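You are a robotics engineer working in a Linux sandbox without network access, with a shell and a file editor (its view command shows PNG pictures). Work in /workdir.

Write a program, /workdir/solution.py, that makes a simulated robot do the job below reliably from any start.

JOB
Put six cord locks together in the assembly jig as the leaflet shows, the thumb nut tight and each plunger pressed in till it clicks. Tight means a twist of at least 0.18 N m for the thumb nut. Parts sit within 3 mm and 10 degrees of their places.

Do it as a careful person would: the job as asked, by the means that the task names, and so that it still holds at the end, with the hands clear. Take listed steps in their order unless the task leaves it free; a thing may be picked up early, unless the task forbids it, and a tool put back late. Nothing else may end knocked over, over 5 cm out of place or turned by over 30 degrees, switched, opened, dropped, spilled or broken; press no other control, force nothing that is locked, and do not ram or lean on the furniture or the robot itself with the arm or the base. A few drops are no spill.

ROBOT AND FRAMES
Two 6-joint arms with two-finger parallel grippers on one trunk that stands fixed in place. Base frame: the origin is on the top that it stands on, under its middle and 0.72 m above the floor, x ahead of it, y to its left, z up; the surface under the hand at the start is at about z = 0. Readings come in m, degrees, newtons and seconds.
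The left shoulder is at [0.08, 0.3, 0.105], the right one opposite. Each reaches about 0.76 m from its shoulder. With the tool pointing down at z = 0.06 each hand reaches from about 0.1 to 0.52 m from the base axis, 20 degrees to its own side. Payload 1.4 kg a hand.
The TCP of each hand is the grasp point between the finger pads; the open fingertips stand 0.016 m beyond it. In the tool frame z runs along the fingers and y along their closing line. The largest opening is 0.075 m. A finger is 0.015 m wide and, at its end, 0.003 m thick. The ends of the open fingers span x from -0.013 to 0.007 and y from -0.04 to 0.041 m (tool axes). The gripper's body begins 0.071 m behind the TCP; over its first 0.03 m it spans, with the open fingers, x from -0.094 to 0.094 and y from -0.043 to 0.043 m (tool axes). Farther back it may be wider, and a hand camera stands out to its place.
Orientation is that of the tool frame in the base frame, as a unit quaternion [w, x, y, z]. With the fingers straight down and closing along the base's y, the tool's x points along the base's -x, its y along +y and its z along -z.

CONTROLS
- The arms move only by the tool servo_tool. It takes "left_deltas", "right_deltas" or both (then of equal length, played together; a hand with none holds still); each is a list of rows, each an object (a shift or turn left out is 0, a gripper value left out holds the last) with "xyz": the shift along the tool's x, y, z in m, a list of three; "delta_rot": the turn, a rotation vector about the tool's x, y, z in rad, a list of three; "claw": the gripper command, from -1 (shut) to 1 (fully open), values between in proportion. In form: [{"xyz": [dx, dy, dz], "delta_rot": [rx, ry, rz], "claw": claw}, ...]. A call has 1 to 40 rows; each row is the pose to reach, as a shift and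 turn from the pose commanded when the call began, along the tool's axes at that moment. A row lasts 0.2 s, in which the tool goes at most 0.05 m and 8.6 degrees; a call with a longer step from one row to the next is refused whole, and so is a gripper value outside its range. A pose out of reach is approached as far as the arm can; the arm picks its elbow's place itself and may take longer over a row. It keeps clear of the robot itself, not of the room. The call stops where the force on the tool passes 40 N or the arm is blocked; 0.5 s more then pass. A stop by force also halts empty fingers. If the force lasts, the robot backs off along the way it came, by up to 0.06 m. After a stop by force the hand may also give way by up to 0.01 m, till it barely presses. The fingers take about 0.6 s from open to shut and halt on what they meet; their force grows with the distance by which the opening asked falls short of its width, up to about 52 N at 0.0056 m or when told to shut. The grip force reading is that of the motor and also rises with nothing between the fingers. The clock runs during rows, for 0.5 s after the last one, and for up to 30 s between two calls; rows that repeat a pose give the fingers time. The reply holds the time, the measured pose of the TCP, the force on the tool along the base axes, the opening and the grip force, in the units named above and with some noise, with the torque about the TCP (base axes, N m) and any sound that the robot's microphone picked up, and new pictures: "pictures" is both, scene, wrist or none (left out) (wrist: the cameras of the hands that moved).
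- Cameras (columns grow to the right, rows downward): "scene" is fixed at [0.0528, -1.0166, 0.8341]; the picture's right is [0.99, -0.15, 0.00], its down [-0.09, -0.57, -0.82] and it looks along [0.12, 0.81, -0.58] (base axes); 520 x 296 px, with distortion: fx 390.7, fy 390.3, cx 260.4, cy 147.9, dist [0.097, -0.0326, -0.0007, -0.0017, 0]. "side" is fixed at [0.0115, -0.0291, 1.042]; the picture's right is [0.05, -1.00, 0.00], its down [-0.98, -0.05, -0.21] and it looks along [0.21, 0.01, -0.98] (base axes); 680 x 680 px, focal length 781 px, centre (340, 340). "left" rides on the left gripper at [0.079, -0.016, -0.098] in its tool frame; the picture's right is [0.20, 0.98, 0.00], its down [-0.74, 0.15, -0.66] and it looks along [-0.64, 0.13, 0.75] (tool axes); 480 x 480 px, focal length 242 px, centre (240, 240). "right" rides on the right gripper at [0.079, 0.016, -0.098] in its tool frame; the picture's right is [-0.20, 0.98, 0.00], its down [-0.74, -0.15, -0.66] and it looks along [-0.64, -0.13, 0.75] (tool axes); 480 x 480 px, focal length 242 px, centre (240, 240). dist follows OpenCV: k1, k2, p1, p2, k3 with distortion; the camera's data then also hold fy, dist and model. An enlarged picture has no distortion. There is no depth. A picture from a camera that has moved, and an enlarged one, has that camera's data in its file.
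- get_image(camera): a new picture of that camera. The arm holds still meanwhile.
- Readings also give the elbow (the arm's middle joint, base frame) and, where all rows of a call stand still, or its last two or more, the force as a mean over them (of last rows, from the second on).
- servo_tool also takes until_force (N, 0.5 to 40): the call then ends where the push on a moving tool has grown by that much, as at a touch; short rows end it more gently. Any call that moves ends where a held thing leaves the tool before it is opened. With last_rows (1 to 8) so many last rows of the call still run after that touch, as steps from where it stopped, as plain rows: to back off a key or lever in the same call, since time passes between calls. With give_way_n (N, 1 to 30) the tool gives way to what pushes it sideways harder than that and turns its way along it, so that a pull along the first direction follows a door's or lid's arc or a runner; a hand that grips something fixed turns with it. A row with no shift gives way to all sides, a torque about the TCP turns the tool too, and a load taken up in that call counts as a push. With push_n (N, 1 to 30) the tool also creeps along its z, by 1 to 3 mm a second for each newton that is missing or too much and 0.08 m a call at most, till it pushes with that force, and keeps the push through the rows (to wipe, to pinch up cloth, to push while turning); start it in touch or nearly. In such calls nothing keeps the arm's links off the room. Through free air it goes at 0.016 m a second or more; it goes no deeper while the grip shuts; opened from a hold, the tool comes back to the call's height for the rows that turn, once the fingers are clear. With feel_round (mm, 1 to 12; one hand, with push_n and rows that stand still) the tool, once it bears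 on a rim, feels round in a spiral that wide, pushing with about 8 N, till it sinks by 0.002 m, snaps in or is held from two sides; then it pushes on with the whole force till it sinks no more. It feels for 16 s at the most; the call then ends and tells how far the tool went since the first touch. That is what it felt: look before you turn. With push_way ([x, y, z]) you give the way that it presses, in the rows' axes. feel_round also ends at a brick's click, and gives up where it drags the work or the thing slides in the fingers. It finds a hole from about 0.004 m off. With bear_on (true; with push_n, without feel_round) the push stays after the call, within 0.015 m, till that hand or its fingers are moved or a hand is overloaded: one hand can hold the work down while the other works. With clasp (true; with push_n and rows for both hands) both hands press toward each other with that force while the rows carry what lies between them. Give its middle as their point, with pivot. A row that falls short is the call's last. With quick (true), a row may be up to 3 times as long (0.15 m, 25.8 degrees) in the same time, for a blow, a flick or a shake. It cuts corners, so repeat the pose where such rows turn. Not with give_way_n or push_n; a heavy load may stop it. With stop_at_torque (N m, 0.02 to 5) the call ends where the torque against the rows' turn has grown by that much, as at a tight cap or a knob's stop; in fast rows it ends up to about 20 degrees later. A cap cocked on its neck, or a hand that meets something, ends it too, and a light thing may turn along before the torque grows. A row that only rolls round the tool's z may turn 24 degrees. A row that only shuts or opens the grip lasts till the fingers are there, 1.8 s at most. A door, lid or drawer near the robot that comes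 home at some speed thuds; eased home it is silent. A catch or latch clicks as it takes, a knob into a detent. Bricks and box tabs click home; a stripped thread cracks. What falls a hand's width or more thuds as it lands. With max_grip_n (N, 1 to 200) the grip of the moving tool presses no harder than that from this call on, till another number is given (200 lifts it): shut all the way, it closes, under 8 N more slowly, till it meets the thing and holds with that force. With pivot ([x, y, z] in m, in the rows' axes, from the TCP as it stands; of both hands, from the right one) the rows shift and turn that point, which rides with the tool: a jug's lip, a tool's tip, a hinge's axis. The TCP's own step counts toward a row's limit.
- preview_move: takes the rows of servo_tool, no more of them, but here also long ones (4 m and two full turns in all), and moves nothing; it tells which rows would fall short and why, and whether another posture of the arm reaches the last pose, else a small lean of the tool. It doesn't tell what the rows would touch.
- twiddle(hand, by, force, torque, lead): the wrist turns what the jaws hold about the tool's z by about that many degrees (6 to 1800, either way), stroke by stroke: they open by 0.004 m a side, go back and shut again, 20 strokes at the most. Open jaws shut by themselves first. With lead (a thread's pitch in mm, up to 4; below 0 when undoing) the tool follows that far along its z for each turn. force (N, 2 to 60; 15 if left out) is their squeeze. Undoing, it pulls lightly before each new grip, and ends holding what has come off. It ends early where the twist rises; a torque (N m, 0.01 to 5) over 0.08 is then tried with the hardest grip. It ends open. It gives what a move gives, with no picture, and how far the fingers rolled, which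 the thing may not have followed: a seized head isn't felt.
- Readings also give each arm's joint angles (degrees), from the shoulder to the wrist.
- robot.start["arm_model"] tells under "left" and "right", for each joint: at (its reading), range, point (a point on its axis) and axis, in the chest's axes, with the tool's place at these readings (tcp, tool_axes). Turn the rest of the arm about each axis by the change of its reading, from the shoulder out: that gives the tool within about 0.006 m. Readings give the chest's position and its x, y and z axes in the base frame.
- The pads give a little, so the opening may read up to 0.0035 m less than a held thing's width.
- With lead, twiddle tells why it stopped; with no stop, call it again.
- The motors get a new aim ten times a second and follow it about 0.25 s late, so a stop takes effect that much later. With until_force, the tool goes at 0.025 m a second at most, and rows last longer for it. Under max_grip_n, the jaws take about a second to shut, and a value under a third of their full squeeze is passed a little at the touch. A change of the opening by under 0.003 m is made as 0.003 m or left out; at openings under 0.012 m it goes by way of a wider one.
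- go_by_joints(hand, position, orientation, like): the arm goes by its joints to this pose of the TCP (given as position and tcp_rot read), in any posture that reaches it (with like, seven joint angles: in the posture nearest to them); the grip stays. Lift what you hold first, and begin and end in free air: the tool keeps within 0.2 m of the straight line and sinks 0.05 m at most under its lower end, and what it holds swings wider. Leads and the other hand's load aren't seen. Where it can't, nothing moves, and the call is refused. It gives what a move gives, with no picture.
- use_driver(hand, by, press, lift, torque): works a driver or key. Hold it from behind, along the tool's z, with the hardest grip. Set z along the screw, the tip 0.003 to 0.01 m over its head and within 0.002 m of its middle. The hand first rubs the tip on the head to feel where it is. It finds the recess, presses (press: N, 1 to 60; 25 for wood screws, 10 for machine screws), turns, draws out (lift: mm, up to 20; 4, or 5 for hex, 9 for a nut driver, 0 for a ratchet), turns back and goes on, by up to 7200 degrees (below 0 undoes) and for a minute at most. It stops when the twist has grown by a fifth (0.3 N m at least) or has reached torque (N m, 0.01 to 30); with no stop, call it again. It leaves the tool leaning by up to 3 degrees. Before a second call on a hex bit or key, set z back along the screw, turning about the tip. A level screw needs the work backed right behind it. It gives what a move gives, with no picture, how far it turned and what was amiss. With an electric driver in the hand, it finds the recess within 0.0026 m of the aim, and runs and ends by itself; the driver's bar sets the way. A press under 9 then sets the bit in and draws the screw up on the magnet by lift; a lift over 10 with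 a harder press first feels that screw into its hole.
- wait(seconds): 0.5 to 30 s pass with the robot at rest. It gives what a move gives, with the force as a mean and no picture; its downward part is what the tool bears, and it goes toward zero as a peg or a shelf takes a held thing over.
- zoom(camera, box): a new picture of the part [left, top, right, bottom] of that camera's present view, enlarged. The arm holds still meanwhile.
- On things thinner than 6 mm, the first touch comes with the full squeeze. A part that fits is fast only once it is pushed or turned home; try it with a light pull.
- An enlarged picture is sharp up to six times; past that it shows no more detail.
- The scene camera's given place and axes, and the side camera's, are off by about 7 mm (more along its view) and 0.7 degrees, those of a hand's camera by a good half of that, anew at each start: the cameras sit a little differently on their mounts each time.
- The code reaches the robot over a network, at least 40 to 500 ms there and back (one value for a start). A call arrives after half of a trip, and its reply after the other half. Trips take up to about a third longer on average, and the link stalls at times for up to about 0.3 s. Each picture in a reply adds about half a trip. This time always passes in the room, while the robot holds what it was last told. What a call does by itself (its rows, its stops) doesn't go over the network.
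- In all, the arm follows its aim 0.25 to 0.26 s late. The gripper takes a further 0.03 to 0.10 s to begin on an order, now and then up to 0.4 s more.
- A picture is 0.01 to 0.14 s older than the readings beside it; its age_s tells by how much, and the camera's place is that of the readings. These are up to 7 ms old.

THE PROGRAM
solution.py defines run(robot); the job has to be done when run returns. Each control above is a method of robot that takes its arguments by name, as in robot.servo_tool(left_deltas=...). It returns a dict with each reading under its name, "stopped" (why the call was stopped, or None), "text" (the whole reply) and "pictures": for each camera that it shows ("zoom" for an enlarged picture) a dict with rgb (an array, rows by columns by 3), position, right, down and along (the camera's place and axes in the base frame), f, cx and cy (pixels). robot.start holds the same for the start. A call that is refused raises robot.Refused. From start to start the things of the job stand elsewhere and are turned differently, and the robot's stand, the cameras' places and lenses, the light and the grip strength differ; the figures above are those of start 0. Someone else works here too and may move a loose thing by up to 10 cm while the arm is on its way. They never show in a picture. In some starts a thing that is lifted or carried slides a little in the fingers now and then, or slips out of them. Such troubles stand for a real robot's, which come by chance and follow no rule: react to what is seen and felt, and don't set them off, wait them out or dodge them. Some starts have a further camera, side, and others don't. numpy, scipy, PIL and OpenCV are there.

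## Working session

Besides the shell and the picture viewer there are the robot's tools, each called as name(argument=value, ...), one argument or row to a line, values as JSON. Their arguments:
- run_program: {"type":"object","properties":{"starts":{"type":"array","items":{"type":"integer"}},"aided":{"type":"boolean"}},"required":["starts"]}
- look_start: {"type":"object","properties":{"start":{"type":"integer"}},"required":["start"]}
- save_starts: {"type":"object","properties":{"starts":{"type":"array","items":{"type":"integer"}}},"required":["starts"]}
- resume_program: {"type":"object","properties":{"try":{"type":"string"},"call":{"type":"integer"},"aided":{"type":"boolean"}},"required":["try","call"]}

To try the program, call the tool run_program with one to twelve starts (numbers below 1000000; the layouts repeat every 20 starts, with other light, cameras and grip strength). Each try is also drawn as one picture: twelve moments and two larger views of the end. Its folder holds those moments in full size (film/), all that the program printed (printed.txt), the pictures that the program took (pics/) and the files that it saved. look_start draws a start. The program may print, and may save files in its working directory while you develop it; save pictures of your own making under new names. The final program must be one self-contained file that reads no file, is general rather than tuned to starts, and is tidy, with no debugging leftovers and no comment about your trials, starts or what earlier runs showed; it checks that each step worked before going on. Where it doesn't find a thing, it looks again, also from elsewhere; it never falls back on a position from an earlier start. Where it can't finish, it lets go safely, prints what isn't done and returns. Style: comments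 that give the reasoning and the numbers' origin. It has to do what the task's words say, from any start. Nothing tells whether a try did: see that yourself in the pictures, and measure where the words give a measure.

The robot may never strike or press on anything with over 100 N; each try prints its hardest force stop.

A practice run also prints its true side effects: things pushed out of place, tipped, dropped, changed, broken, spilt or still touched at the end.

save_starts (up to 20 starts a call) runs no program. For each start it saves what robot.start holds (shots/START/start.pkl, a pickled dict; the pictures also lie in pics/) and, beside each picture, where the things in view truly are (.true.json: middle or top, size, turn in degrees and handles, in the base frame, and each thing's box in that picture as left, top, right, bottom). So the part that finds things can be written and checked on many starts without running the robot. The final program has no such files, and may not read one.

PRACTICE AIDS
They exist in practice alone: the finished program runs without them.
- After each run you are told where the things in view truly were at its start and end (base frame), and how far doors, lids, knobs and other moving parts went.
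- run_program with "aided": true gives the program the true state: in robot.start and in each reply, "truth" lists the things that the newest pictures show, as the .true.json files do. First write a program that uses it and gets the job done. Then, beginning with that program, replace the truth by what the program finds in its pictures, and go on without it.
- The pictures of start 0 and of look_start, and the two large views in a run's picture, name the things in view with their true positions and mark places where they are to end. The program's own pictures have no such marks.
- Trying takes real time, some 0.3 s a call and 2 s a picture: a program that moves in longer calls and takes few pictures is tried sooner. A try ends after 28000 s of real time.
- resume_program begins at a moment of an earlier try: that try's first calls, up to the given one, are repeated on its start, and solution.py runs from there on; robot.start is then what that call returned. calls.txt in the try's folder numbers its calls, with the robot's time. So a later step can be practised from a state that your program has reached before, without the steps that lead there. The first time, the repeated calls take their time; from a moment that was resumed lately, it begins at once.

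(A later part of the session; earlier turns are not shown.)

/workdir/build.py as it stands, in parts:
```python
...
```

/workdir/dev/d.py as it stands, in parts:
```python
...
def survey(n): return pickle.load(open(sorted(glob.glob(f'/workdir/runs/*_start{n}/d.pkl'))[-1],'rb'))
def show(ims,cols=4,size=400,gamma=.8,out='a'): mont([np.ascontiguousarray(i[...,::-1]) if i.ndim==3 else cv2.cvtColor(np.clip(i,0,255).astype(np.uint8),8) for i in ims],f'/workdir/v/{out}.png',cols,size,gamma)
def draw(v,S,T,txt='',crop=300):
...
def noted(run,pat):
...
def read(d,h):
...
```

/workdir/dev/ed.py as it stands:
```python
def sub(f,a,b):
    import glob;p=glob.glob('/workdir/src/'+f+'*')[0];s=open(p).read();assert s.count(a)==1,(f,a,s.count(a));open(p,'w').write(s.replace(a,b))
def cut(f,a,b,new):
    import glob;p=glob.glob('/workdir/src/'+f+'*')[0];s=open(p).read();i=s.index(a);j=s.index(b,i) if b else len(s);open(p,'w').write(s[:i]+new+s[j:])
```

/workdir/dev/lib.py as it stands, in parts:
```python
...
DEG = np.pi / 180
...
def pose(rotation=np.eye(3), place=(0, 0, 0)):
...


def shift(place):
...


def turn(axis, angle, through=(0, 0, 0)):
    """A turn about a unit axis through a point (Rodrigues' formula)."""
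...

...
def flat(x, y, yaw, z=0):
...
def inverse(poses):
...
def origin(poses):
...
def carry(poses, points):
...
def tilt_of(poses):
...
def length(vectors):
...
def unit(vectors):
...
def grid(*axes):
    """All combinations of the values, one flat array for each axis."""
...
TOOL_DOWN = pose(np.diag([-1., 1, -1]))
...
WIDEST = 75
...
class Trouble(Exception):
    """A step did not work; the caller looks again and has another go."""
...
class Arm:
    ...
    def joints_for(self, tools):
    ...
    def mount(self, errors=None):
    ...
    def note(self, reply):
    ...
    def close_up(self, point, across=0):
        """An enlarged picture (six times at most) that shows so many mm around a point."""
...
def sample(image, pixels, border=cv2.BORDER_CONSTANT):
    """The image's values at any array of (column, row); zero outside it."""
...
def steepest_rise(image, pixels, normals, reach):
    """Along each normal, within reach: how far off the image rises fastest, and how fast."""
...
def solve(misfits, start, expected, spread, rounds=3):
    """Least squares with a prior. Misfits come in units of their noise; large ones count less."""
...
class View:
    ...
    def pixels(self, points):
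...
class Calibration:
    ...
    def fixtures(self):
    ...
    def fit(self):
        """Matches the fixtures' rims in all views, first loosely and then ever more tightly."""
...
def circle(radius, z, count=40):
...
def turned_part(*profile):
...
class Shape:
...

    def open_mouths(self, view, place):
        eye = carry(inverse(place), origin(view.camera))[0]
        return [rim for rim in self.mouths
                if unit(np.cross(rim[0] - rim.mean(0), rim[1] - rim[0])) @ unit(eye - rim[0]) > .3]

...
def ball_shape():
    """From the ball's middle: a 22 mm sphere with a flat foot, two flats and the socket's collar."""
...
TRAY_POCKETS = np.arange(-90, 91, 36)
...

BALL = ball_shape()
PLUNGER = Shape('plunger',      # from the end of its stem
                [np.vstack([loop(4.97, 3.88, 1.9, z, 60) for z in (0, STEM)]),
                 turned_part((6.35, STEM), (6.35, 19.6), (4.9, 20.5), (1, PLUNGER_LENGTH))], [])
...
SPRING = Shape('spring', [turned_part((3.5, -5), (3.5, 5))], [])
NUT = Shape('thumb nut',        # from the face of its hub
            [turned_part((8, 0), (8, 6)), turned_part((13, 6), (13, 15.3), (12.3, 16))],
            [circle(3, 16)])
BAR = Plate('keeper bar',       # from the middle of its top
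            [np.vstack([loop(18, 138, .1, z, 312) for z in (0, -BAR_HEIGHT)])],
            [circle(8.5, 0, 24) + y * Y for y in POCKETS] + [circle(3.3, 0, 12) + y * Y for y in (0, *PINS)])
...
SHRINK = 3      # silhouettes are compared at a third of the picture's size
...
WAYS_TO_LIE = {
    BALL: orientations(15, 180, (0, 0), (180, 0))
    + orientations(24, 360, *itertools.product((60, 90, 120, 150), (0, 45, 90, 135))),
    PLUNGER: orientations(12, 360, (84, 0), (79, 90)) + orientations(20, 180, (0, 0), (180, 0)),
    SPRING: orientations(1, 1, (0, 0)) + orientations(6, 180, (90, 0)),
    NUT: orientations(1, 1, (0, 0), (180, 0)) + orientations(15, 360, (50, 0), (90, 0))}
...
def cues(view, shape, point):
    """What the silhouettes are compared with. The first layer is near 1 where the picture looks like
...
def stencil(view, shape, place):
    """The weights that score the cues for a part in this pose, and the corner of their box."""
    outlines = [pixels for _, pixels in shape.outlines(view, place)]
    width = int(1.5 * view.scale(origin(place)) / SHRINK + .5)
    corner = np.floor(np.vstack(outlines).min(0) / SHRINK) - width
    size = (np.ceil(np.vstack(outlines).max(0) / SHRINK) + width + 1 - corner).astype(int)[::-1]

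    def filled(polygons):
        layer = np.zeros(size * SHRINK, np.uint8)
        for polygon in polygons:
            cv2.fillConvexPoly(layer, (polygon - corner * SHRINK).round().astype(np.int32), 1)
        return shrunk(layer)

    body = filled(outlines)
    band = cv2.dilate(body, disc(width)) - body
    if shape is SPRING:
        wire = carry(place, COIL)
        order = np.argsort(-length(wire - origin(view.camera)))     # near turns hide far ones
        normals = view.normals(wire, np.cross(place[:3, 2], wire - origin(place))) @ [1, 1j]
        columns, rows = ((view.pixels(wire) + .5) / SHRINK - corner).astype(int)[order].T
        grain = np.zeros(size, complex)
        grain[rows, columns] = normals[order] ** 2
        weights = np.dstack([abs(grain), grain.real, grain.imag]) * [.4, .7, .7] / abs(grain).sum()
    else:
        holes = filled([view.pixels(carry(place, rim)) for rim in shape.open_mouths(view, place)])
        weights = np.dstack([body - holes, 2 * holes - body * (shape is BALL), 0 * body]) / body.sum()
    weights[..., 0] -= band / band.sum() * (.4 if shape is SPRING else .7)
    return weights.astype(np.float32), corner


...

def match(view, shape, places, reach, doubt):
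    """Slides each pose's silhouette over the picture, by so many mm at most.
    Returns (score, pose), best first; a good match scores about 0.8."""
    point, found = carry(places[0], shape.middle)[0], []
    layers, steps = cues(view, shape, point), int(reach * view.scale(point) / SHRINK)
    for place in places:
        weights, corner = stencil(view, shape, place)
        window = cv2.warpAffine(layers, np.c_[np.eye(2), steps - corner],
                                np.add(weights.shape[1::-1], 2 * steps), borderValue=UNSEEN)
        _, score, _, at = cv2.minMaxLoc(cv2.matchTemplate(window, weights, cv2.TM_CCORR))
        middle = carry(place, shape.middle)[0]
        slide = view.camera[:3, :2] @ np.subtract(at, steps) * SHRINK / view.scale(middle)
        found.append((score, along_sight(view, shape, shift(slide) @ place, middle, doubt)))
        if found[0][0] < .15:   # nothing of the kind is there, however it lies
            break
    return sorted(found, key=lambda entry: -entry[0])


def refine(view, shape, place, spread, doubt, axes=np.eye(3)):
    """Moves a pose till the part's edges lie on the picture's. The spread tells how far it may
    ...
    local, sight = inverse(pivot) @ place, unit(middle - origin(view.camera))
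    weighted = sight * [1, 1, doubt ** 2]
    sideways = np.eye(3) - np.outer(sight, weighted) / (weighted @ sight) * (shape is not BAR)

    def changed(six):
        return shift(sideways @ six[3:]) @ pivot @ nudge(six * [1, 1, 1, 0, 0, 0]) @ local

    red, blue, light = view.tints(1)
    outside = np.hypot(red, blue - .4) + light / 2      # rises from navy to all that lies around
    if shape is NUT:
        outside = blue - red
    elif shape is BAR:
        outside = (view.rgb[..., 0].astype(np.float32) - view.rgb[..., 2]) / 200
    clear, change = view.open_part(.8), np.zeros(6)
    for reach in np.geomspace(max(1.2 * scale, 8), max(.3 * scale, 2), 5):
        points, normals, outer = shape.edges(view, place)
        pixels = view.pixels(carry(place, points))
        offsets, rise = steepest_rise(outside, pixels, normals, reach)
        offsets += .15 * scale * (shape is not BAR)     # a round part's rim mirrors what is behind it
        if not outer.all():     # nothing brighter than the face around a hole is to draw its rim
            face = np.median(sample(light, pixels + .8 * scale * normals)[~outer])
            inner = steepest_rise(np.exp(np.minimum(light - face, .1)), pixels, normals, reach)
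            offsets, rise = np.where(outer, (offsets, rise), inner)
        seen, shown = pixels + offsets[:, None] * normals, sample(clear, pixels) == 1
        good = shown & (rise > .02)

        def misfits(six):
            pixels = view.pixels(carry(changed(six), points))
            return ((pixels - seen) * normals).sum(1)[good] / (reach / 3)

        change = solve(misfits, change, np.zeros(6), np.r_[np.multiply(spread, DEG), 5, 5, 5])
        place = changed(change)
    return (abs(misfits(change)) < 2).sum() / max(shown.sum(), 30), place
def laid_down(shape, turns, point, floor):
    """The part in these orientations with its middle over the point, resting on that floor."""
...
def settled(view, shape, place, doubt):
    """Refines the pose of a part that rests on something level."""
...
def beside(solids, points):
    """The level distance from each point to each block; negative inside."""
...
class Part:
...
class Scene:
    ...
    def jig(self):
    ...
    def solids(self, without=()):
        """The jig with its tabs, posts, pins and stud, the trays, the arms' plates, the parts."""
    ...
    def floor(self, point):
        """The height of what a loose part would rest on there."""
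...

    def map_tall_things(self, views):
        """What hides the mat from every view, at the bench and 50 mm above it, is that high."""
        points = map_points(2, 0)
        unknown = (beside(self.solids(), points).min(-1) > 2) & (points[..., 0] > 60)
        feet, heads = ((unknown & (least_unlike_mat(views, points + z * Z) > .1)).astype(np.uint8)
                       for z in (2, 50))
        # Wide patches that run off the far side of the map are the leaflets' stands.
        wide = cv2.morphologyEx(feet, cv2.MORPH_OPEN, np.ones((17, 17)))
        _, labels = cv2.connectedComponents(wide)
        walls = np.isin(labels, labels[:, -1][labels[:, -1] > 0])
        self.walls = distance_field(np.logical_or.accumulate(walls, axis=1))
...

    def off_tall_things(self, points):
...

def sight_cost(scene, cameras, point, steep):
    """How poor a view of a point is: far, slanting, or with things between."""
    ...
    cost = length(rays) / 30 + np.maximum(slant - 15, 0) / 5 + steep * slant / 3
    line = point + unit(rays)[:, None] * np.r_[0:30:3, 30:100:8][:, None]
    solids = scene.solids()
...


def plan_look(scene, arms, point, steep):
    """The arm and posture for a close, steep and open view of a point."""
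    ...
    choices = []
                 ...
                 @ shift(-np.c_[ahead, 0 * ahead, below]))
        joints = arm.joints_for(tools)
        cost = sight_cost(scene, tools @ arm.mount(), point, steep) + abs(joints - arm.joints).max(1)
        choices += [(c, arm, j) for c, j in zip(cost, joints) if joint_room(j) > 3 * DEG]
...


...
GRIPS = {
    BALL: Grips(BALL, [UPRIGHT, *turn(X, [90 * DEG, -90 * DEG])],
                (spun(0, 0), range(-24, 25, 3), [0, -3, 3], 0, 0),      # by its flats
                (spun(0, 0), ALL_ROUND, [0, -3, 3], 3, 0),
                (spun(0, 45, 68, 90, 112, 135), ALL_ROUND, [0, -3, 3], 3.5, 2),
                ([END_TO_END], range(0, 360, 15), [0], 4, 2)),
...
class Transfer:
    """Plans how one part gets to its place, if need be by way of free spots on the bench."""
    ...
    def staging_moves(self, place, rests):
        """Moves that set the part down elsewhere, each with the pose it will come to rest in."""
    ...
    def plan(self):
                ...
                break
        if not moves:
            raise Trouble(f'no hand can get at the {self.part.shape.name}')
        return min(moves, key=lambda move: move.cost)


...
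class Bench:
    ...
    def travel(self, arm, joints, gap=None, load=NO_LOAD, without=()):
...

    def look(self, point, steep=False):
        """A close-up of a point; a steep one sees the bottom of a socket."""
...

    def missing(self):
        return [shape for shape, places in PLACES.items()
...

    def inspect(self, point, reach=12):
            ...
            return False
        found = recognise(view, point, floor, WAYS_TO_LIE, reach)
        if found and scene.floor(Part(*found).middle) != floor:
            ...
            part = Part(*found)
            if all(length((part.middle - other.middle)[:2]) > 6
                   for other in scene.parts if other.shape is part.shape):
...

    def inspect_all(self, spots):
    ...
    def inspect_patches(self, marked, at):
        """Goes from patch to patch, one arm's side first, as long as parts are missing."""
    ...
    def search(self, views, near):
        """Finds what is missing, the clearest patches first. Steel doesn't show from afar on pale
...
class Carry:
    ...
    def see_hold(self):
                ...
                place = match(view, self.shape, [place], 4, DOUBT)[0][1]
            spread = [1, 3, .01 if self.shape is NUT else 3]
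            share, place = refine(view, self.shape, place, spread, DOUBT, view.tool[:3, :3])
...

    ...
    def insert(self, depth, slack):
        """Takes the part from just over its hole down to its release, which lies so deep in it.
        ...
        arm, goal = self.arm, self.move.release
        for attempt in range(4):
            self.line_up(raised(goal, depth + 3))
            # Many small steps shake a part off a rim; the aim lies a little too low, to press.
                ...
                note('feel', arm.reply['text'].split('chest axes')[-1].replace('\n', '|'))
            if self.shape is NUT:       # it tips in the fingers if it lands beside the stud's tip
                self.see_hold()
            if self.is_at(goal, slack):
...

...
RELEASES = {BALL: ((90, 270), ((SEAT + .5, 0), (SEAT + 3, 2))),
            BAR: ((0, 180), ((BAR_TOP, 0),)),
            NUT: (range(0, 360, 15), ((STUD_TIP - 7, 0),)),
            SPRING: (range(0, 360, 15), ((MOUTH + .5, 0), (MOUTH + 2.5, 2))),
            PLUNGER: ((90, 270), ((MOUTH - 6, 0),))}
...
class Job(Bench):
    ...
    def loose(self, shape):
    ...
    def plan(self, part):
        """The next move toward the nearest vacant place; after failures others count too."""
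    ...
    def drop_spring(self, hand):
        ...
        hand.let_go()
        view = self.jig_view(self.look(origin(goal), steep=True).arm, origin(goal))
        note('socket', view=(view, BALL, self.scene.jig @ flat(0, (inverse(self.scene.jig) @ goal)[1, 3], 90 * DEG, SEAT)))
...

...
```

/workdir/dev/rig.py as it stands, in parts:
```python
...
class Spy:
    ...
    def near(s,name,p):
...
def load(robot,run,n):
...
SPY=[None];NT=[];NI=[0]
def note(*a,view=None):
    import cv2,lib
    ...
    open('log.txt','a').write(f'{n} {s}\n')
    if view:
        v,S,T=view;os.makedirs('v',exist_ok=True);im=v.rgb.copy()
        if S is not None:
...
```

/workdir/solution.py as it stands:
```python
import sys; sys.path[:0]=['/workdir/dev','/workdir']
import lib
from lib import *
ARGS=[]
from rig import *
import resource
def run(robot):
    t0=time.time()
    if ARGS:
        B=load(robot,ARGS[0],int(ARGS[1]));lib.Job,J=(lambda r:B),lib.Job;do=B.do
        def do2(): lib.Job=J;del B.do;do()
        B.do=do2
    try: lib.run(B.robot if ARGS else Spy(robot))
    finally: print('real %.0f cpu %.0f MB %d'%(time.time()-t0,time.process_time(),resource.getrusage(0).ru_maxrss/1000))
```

View /workdir/v/a.png

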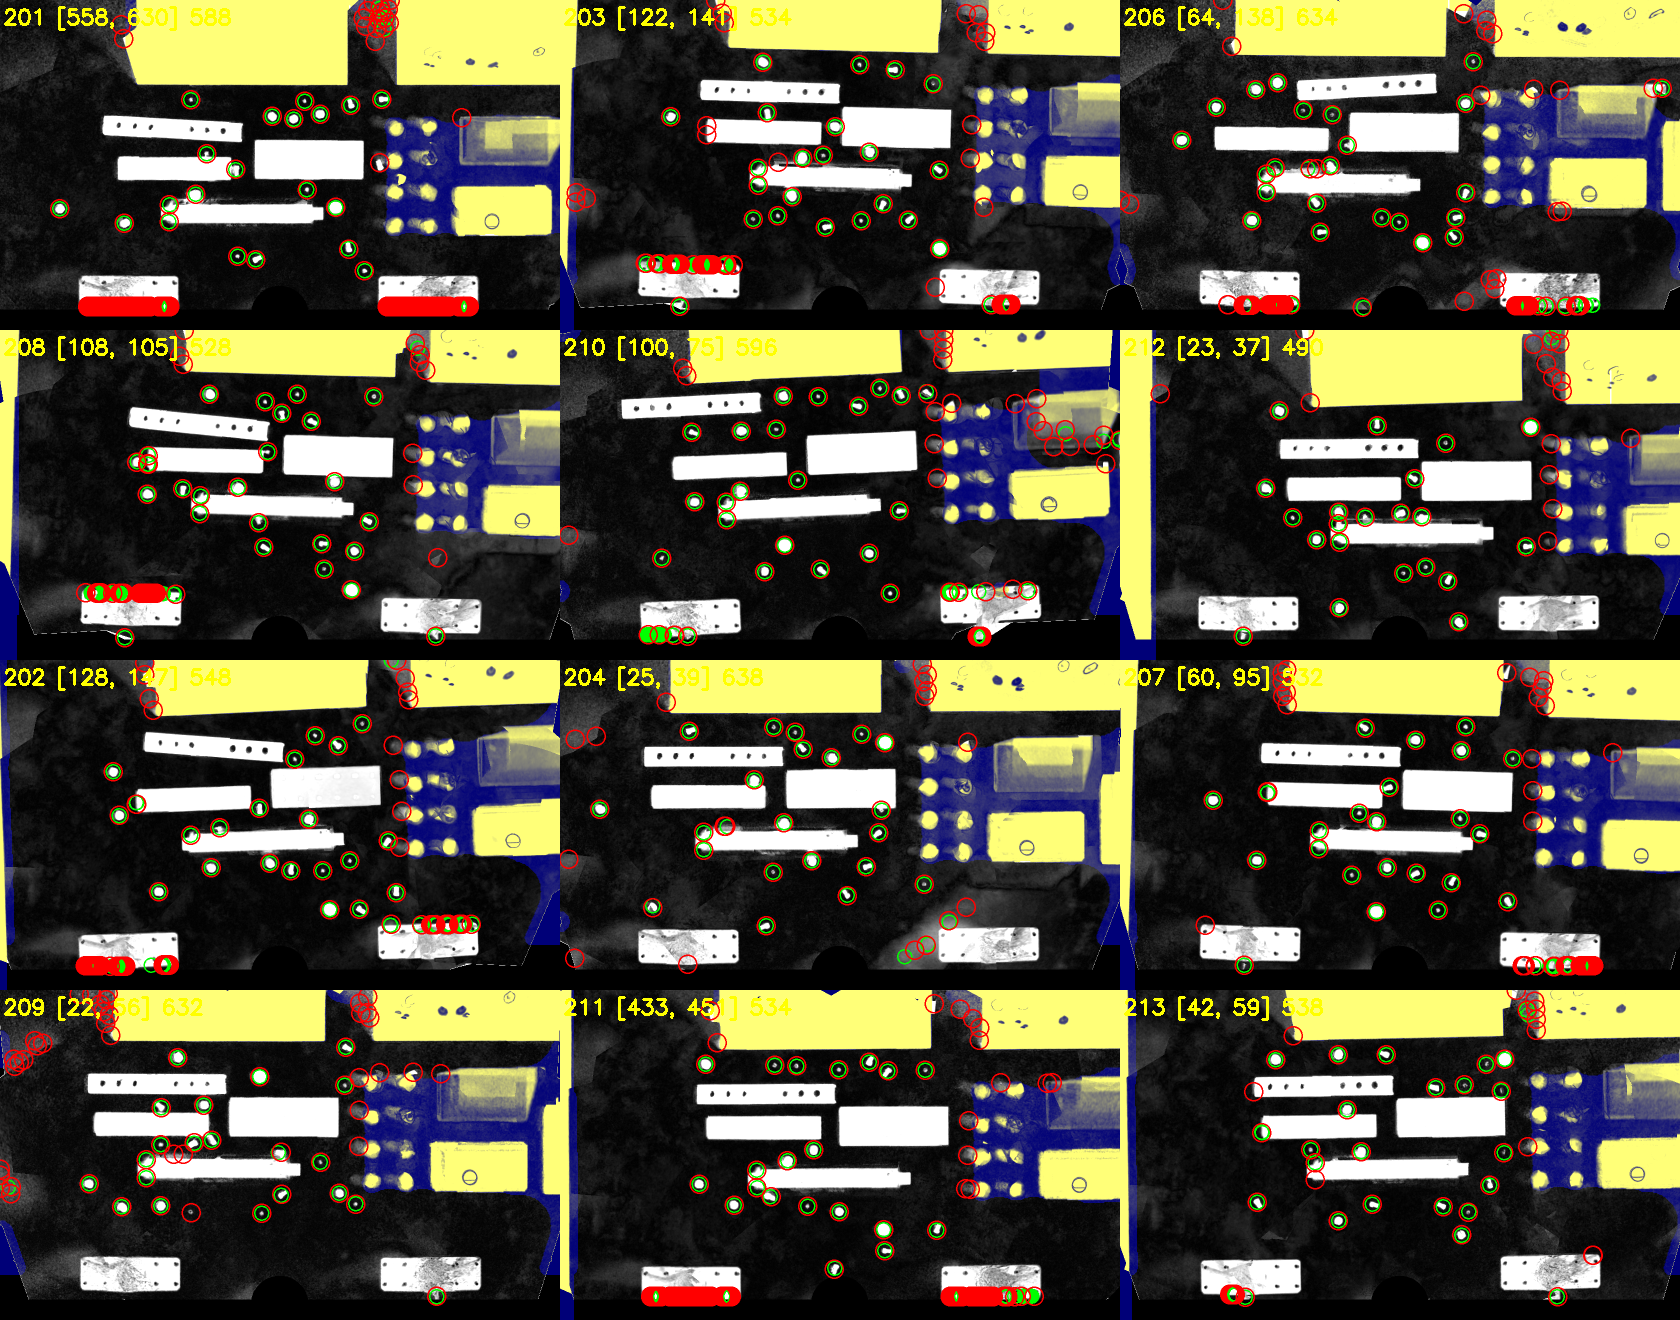

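```bash
cd /workdir && python3 - <<'E'
import sys; sys.path.insert(0,'dev')
from ed import sub,cut
sub('k_',"def search(self, views, near):","def search(self, views, near, everywhere=False):")
cut('k_',"        aside = scene.off_tall_things(points)","    def comb",'''        aside = scene.off_tall_things(points)
        x, y = points[..., 0], points[..., 1]
        likely = everywhere | (x < 540) & ((x > 118) | (abs(abs(y) - 300) > 125))   # off the arms' plates
        self.inspect_patches((unlike > .085) & (aside > 20) & likely, near)
        self.inspect_all(carry(scene.fixtures['ball tray'], np.outer(TRAY_POCKETS, Y)))
        self.inspect_all(carry(scene.jig, [[0, -150, 0], [0, 150, 0]]))
        self.inspect_patches((unlike > .07) & (aside > 3) & likely, near)

''')
sub('k_',"self.search(self.survey(), origin(self.scene.jig))","self.search(self.survey(), origin(self.scene.jig), everywhere=True)")
cut('h_',"def recognise",None,'''def rolled_balls(view, point, floor):
    """A ball can stop any way up, and often only a sliver of a hole tells which. So thousands of
    evenly scattered orientations are matched, and then more of them around the best."""
    scatter = Rotation.random(2500, random_state=0)
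    found = match(view, BALL, laid_down(BALL, pose(scatter.as_matrix()), point, floor), 3, 30)
    for size in (1 / 12, 1 / 30):
        nearby = pose(Rotation.from_rotvec(scatter[:30].as_rotvec() * size).as_matrix())
        turns = np.vstack([pose(place[:3, :3]) @ nearby for _, place in found[:12]])
        found = match(view, BALL, laid_down(BALL, turns, point, floor), 3, 30)
    return found


def recognise(view, point, floor, shapes, reach):
    """The shape and pose of the part that lies near a point, or None."""
    def best_of(found):
        found.sort(key=lambda entry: -entry[0])
        fits = [(score, *settled(view, shape, place, 30), shape) for score, shape, place in found[:12]
                if score > max(.6, found[0][0] - .05)]      # other things score 0.5 at most
        return max(fits, key=lambda fit: fit[0] + fit[1] / 2, default=(0, 0, None, None))

    found = [(score, shape, place) for shape in shapes for score, place
             in match(view, shape, laid_down(shape, np.array(WAYS_TO_LIE[shape]), point, floor), reach, 30)]
    _, share, place, shape = best_of(found)
    if shape is BALL and (share < .8 or tilt_of(place) > DEG):
        found += [(score, BALL, turned) for score, turned in rolled_balls(view, origin(place), floor)]
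        _, share, place, shape = best_of(found)
    note('fit', _, share)
    return shape and (shape, place)
''')
E
python3 build.py -; cd dev; cat > t17.py <<'E'
from d import *
L=[];lib.note=lambda *a,**k:L.append(a)
ims=[]
for r,ns in (('031_start203',(96,320,406,447,505,526,564)),('031_start204',(112,529,608))):
  for n in ns:
    v,S,T=noted(r,'%04d_insp'%n)[0];p=origin(T);t=time.time()
    S,T=recognise(v,p,9 if p[2]>17 else 0,[BALL],10)
    c=cues(v,BALL,p);c=cv2.resize((np.dstack([c[...,1],c[...,0]*.5,c[...,0]*.5])*255).astype(np.uint8),(480,480))
    ims+=[draw(v,S,T,'%d t%d %.2f %.2f %.0fs'%(n,tilt_of(T)/DEG,*L[-1][1:],time.time()-t),crop=400),c]
show(ims,8,200,.55)
E
python3 t17.py
```

```text
(no output)
```

View /workdir/v/a.png

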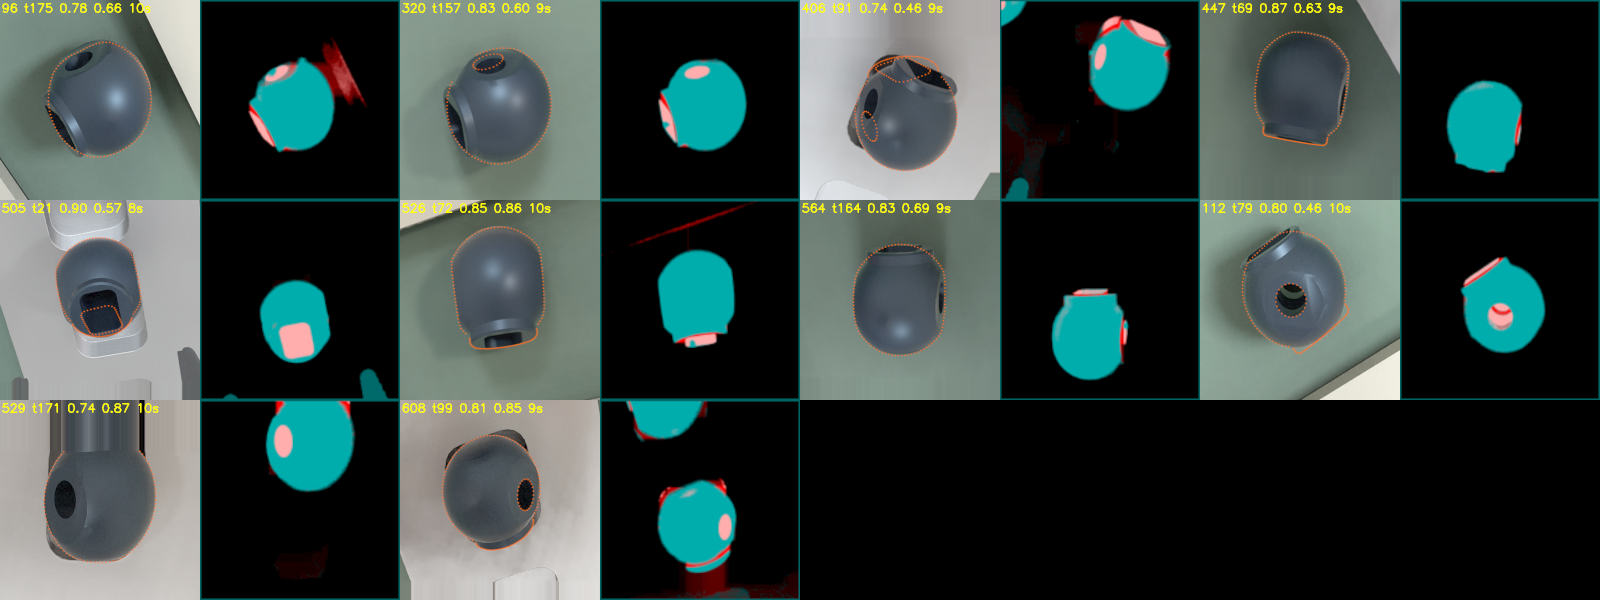

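```bash
cd /workdir && python3 - <<'E'
import sys; sys.path.insert(0,'dev')
from ed import sub,cut
cut('h_',"def rolled_balls",None,'''def recognise(view, point, floor, shapes, reach):
    """The shape and pose of the part that lies near a point, and the share of its edges that fit."""
    found = [(score, shape, place) for shape in shapes for score, place
             in match(view, shape, laid_down(shape, np.array(WAYS_TO_LIE[shape]), point, floor), reach, 30)]
    found.sort(key=lambda entry: -entry[0])
    best, best_score = (None, None, 0), 0
    for score, shape, place in found[:12]:
        if score > max(.6, found[0][0] - .05):      # other things score 0.5 at most
            share, place = settled(view, shape, place, 30)
            if score + share / 2 > best_score:
                best, best_score = (shape, place, share), score + share / 2
    return best


def crossing(views, points):
    """Where the lines of sight to these points come closest; if in doubt, near the points."""
    sights = unit(points - np.array([origin(view.camera) for view in views]))
    weights = 1.02 * np.eye(3) - sights[:, :, None] * sights[:, None]
    return np.linalg.solve(weights.sum(0), np.einsum('nij,nj->i', weights, points))


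def rolled_ball(views, point):
    """The pose of a ball that lies anyhow. One view may show just a sliver of a hole, so thousands
    of orientations are tried on views from all sides: first by the holes, then by the outline too."""
    turns, scores = pose(Rotation.random(20000, random_state=0).as_matrix()), 0
    middles = np.array([origin(match(view, GLOBE, [shift(point)], 8, 1)[0][1]) for view in views])
    for view, middle in zip(views, middles):
        dark, places = cues(view, BALL, middle)[..., 1], shift(middle) @ turns
        for rim, weight in zip(BALL.mouths, (2, 1, 1)):
            centre = rim.mean(0)
            facing = turns[:, :3, :3] @ unit(centre) @ unit(origin(view.camera) - middle)
            within, around = (sample(dark, view.pixels(carry(places, centre + (rim[::3] - centre) * size))
                                     / SHRINK).mean(1) for size in (.6, 1.4))
            scores += weight * np.maximum(facing, 0) * (within - around - .3)
    turns = turns[np.argsort(-scores)[:200]]
    for _ in range(2):
        fits = [match(view, BALL, shift(crossing(views, middles)) @ turns, 4, 1, ranked=False) for view in views]
        best = np.argsort(-np.sum([[score for score, _ in fit] for fit in fits], 0))[:40]
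        turns, middles = turns[best], np.array([origin(fit[best[0]][1]) for fit in fits])
    return shift(crossing(views, middles)) @ turns[0]
''')
sub('h_',"def match(view, shape, places, reach, doubt):","def match(view, shape, places, reach, doubt, ranked=True):")
sub('h_',"        if found[0][0] < .15:","        if ranked and found[0][0] < .15:")
sub('h_',"    return sorted(found, key=lambda entry: -entry[0])\n","    return sorted(found, key=lambda entry: -entry[0] * ranked)\n")
sub('g_',"BALL = ball_shape()\n","BALL = ball_shape()\nGLOBE = Shape('ball, roughly', [10.4 * unit(BALL.hulls[0])], [])\n")
sub('g_',"unit(eye - rim[0]) > .3]","unit(eye - rim[0]) > least]")
sub('g_',"def open_mouths(self, view, place):","def open_mouths(self, view, place, least=.3):")
sub('h_',"shape.open_mouths(view, place)])","shape.open_mouths(view, place, .05)])")
sub('g_',"[10.4 * unit(BALL.hulls[0])]","[turned_part(*[(10.4 * np.cos(a), 10.4 * np.sin(a)) for a in np.linspace(-1.5, 1.5, 19)])]")
cut('j_',"def sight_cost","    line = point",'''def sight_cost(scene, cameras, point, side):
    """How poor a view of a point is: far, with things between, or not from the side that is asked
    for (a direction; None for any steep one)."""
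    rays = origin(cameras) - point
    slant = np.arccos(unit(rays) @ (Z if side is None else side)) / DEG
    cost = length(rays) / 30 + (np.maximum(slant - 15, 0) / 5 if side is None else slant / 3)
''')
cut('j_',"def plan_look","        joints = arm.joints_for(tools)",'''def plan_look(scene, arms, point, side):
    """The arm and posture for a close and open view of a point."""
    yaw, lean, pitch, ahead, below = grid(np.arange(0, 360, 20) * DEG, np.array([0, 15, 30]) * DEG,
                                          [0, -25 * DEG], [45, 0], [62, 85, 112])
    choices = []
    for arm in arms:
        outward = unit(np.cross(point - origin(arm.foot), Z))
        tools = (shift(point) @ turn(outward, lean) @ turn(Z, yaw) @ turn(Y, pitch) @ TOOL_DOWN
                 @ shift(-np.c_[ahead, 0 * ahead, below]))
''')
sub('j_',"point, steep) + abs","point, side) + abs")
cut('k_',"    def look(","    def missing",'''    def look(self, point, side=None):
        """A close-up of a point, as nearly as can be from the given side."""
        for arm in self.arms:
            camera = arm.tool @ arm.mount()
            x, y, z = carry(inverse(camera), point)[0]
            in_picture = abs(x) < .8 * z and -.8 * z < y < -.28 * z     # clear above the fingers
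            if in_picture and sight_cost(self.scene, camera[None], point, side)[0] < 10:
                return arm.close_up(point, 46)
        arm, joints = plan_look(self.scene, self.arms, point, side)
        self.travel(arm, joints, WIDEST)
        return arm.close_up(point, 46)

    def look_round(self, point):
        views = []
        for side in (None, *unit(np.array([[-1, 1, 1.2], [1, 1, 1.2], [1, -1, 1.2], [-1, -1, 1.2]]))):
            with suppress(Trouble):
                views.append(self.look(point, side))
        return views

''')
cut('k_',"        found = recognise(view, point, floor, WAYS","            if all(length",'''        shape, place, share = recognise(view, point, floor, WAYS_TO_LIE, reach)
        if shape and scene.floor(Part(shape, place).middle) != floor:
            point = Part(shape, place).middle
            shape, place, share = recognise(view, point, scene.floor(point), [shape], reach)
        if shape is BALL and BALL in self.missing() and (share < .7 or tilt_of(place) > DEG):
            views = self.look_round(origin(place)) or [view]
            place = rolled_ball(views, origin(place))
            note('rolled', origin(place), tilt_of(place) / DEG, self.robot.near('ball', origin(place)), views=(views, BALL, place))
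        note('inspect', point, floor, shape and (shape.name, Part(shape, place).middle, tilt_of(place) // DEG, round(share, 2)), view=(view, shape, place))
        if shape in self.missing():
            part = Part(shape, place)
''')
sub('m_',"steep=True)","Z)")
# fallback move to a free spot
sub('j_',"""        if not moves:
            raise Trouble(f'no hand can get""","""        if not moves:       # from a free spot, lying as it does now or anyhow, it may be easier
            rests = [pose(self.part.place[:3, :3]), *self.grips.rests]
            moves = [move for move, _ in self.staging_moves(self.part.place, rests)]
        if not moves:
            raise Trouble(f'no hand can get""")
s=open('dev/rig.py').read()
s=s.replace("def note(*a,view=None):","def note(*a,view=None,views=None):").replace("    if view:\n        v,S,T=view;","    for k,(v,S,T) in enumerate([view] if view else [(v,*views[1:]) for v in views[0]] if views else []):\n        a=(a[0].rstrip('01234')+str(k),) if views else a\n        ")
open('dev/rig.py','w').write(s)
E
python3 build.py -; cd dev; ls ../runs/031_start202/ck; cat > t18.py <<'E'
from d import *
def ck(run,n):
    B=pickle.load(open(f'/workdir/runs/{run}/ck/{n}.pkl','rb'))
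    for p in B.scene.parts: p.shape={s.name:s for s in GRIPS}[p.shape.name]
    B.vacant={{s.name:s for s in GRIPS}[k.name]:v for k,v in B.vacant.items()}
    B.scene.__dict__.setdefault('side_wall',540)
    for a in B.arms: a.__dict__.setdefault('bumps',[])
    return B
if __name__=='__main__':
    B=ck('031_start202',830);p=B.loose(SPRING)[0];print((inverse(B.scene.jig)@p.place).round(2))
    ims=[draw(v,S,T,crop=480) for v,S,T in noted('031_start202','*inspect') if S is SPRING and length(origin(T)-p.middle)<10]
    ims+=[draw(*noted('031_start202',n)[0],n,crop=400) for n in ('0485','0493','0504','0514','0516','0541','0549') if noted('031_start202',n)]
    show(ims,4,400,.7)
E
python3 t18.py
```

```text
281.pkl
301.pkl
323.pkl
353.pkl
415.pkl
440.pkl
473.pkl
553.pkl
668.pkl
701.pkl
723.pkl
758.pkl
796.pkl
830.pkl
[[ 1.    0.03  0.   28.44]
 [-0.03  1.    0.   87.35]
 [ 0.    0.    1.    5.  ]
 [ 0.    0.    0.    1.  ]]
```

View /workdir/v/a.png

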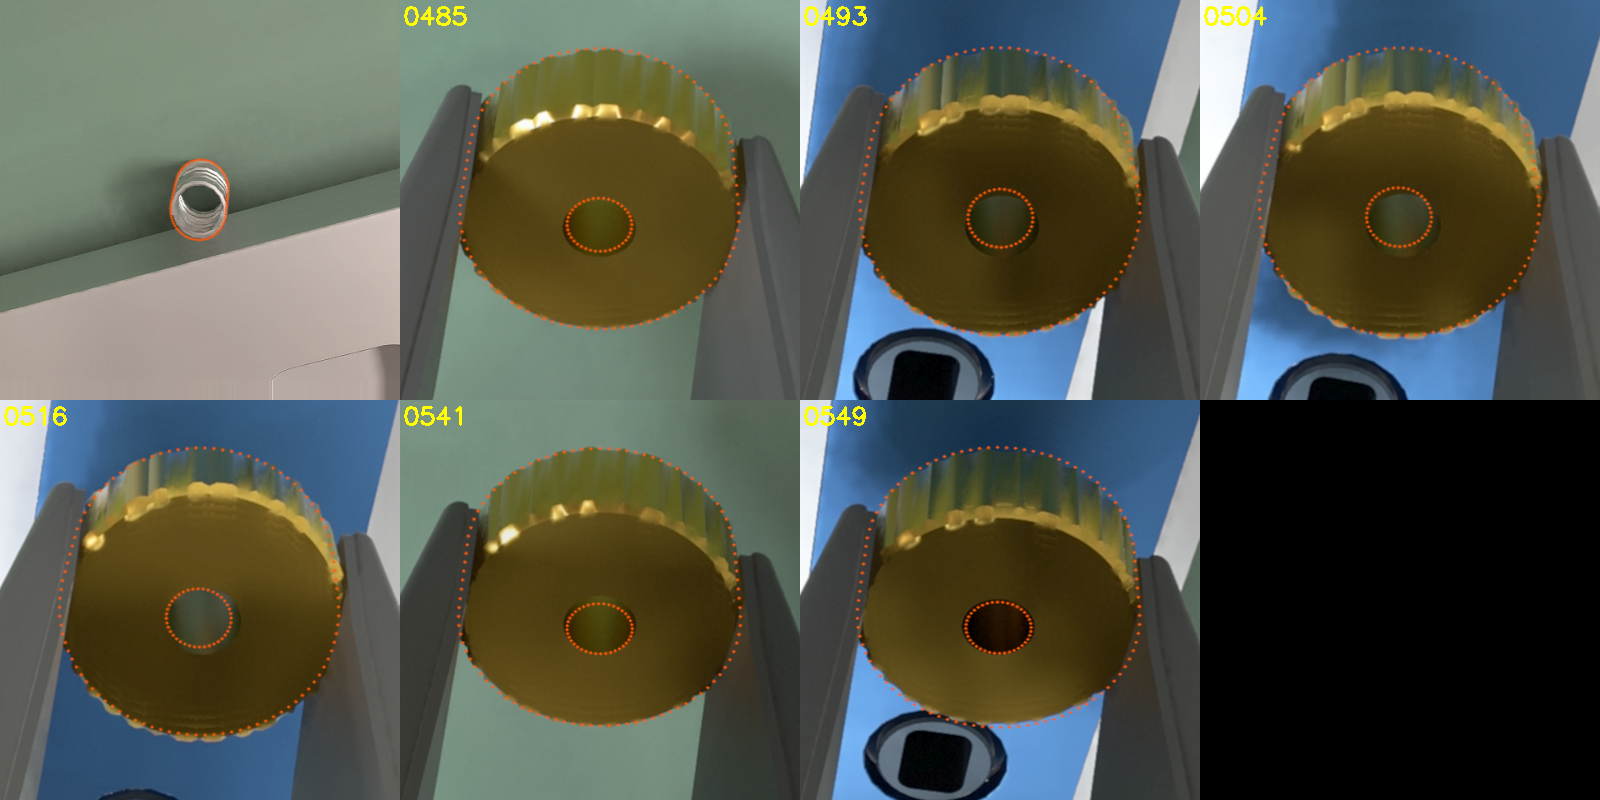

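```bash
cd /workdir && python3 - <<'E'
import sys; sys.path.insert(0,'dev')
from ed import sub,cut
sub('g_',"[circle(3, 16)])","[circle(3.3, 16)])")
cut('h_',"        if not outer.all():","            offsets, rise = np.where",'''        if not outer.all():
            face = np.median(sample(tints, pixels + .8 * scale * normals)[~outer], 0)
            # The nut's bore mirrors any colour; in a ball only what is darker than its face is a hole.
            unlike = length(tints - face) if shape is NUT else np.maximum(face[2] - light, -.1)
            inner = steepest_rise(np.exp(-unlike), pixels, normals, reach)
''')
sub('h_',"""    outside = np.hypot(red, blue - .4)""","""    tints = np.dstack([red, blue, light])
    outside = np.hypot(red, blue - .4)""")
sub('l_',"spread = [1, 3, .01 if self.shape is NUT else 3]","spread = [.05, .05, .01] if self.shape is NUT else [1, 3, 3]    # the nut's tilt hardly shows")
sub('i_',"""    def map_tall_things(""",'''    def off_walls(self, shape, place):
        """A pose that reaches into a fixture's side is a little wrong: this moves it out."""
        middle, points = carry(place, shape.middle), carry(place, shape.points)
        for block in self.solids([part for part in self.parts if part.shape is not BAR]):
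            depth = -beside(block, points[points[:, 2] < block[6] - 1]).min(initial=0)
            if 0 < depth < 3 and beside(block, middle) > 0:
                way = beside(block, middle + np.eye(3)) - beside(block, middle - np.eye(3))
                place = shift(depth * unit(way[:, 0])) @ place
        return place

    def map_tall_things(''')
sub('k_',"            part = Part(shape, place)\n","            part = Part(shape, scene.off_walls(shape, place))\n")
sub('l_',"""        for attempt in range(4):
            self.line_up""","""        for attempt in range(1 if self.shape is NUT else 4):    # a nut that jams tips in the fingers
            self.line_up""")
sub('l_',"""            if self.shape is NUT:       # it tips in the fingers if it lands beside the stud's tip
""","""            if self.shape in (BALL, NUT):
""")
E
python3 build.py -; cd dev; cat > t19.py <<'E'
from t18 import *
lib.note=lambda *a,**k:0
B=ck('031_start202',830);p=B.loose(SPRING)[0];p.place=B.scene.off_walls(SPRING,p.place);p.failures=0;print(origin(inverse(B.scene.jig)@p.place))
y,h=RELEASES[SPRING]
m=Transfer(B.scene,B.arms,p,[(B.scene.jig@flat(0,B.vacant[SPRING][0],a*DEG,z),c) for a in y for z,c in h],B.luck).plan();print(m.cost,m.last,m.arm.hand,(inverse(B.scene.jig)@p.place@m.grip).round(2))
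ims=[]
for r in ('023','024','030_start202','031_start202'):
  for v,S,T in noted(r,'*'):
    if S is NUT:
        sh,T2=refine(v,NUT,shift(carry(T,NUT.middle)[0]-NUT.middle),[.05,.05,.01],3);ims.append(draw(v,S,T2,'%.2f'%sh,crop=340))
show(ims[:24],8,200,.7)
E
python3 t19.py
```

```text
[29.49 87.35  5.  ]
16.57125703299172 True left [[-1.    0.03  0.   33.99]
 [ 0.03  1.    0.   87.2 ]
 [ 0.    0.   -1.   22.4 ]
 [ 0.    0.    0.    1.  ]]
```

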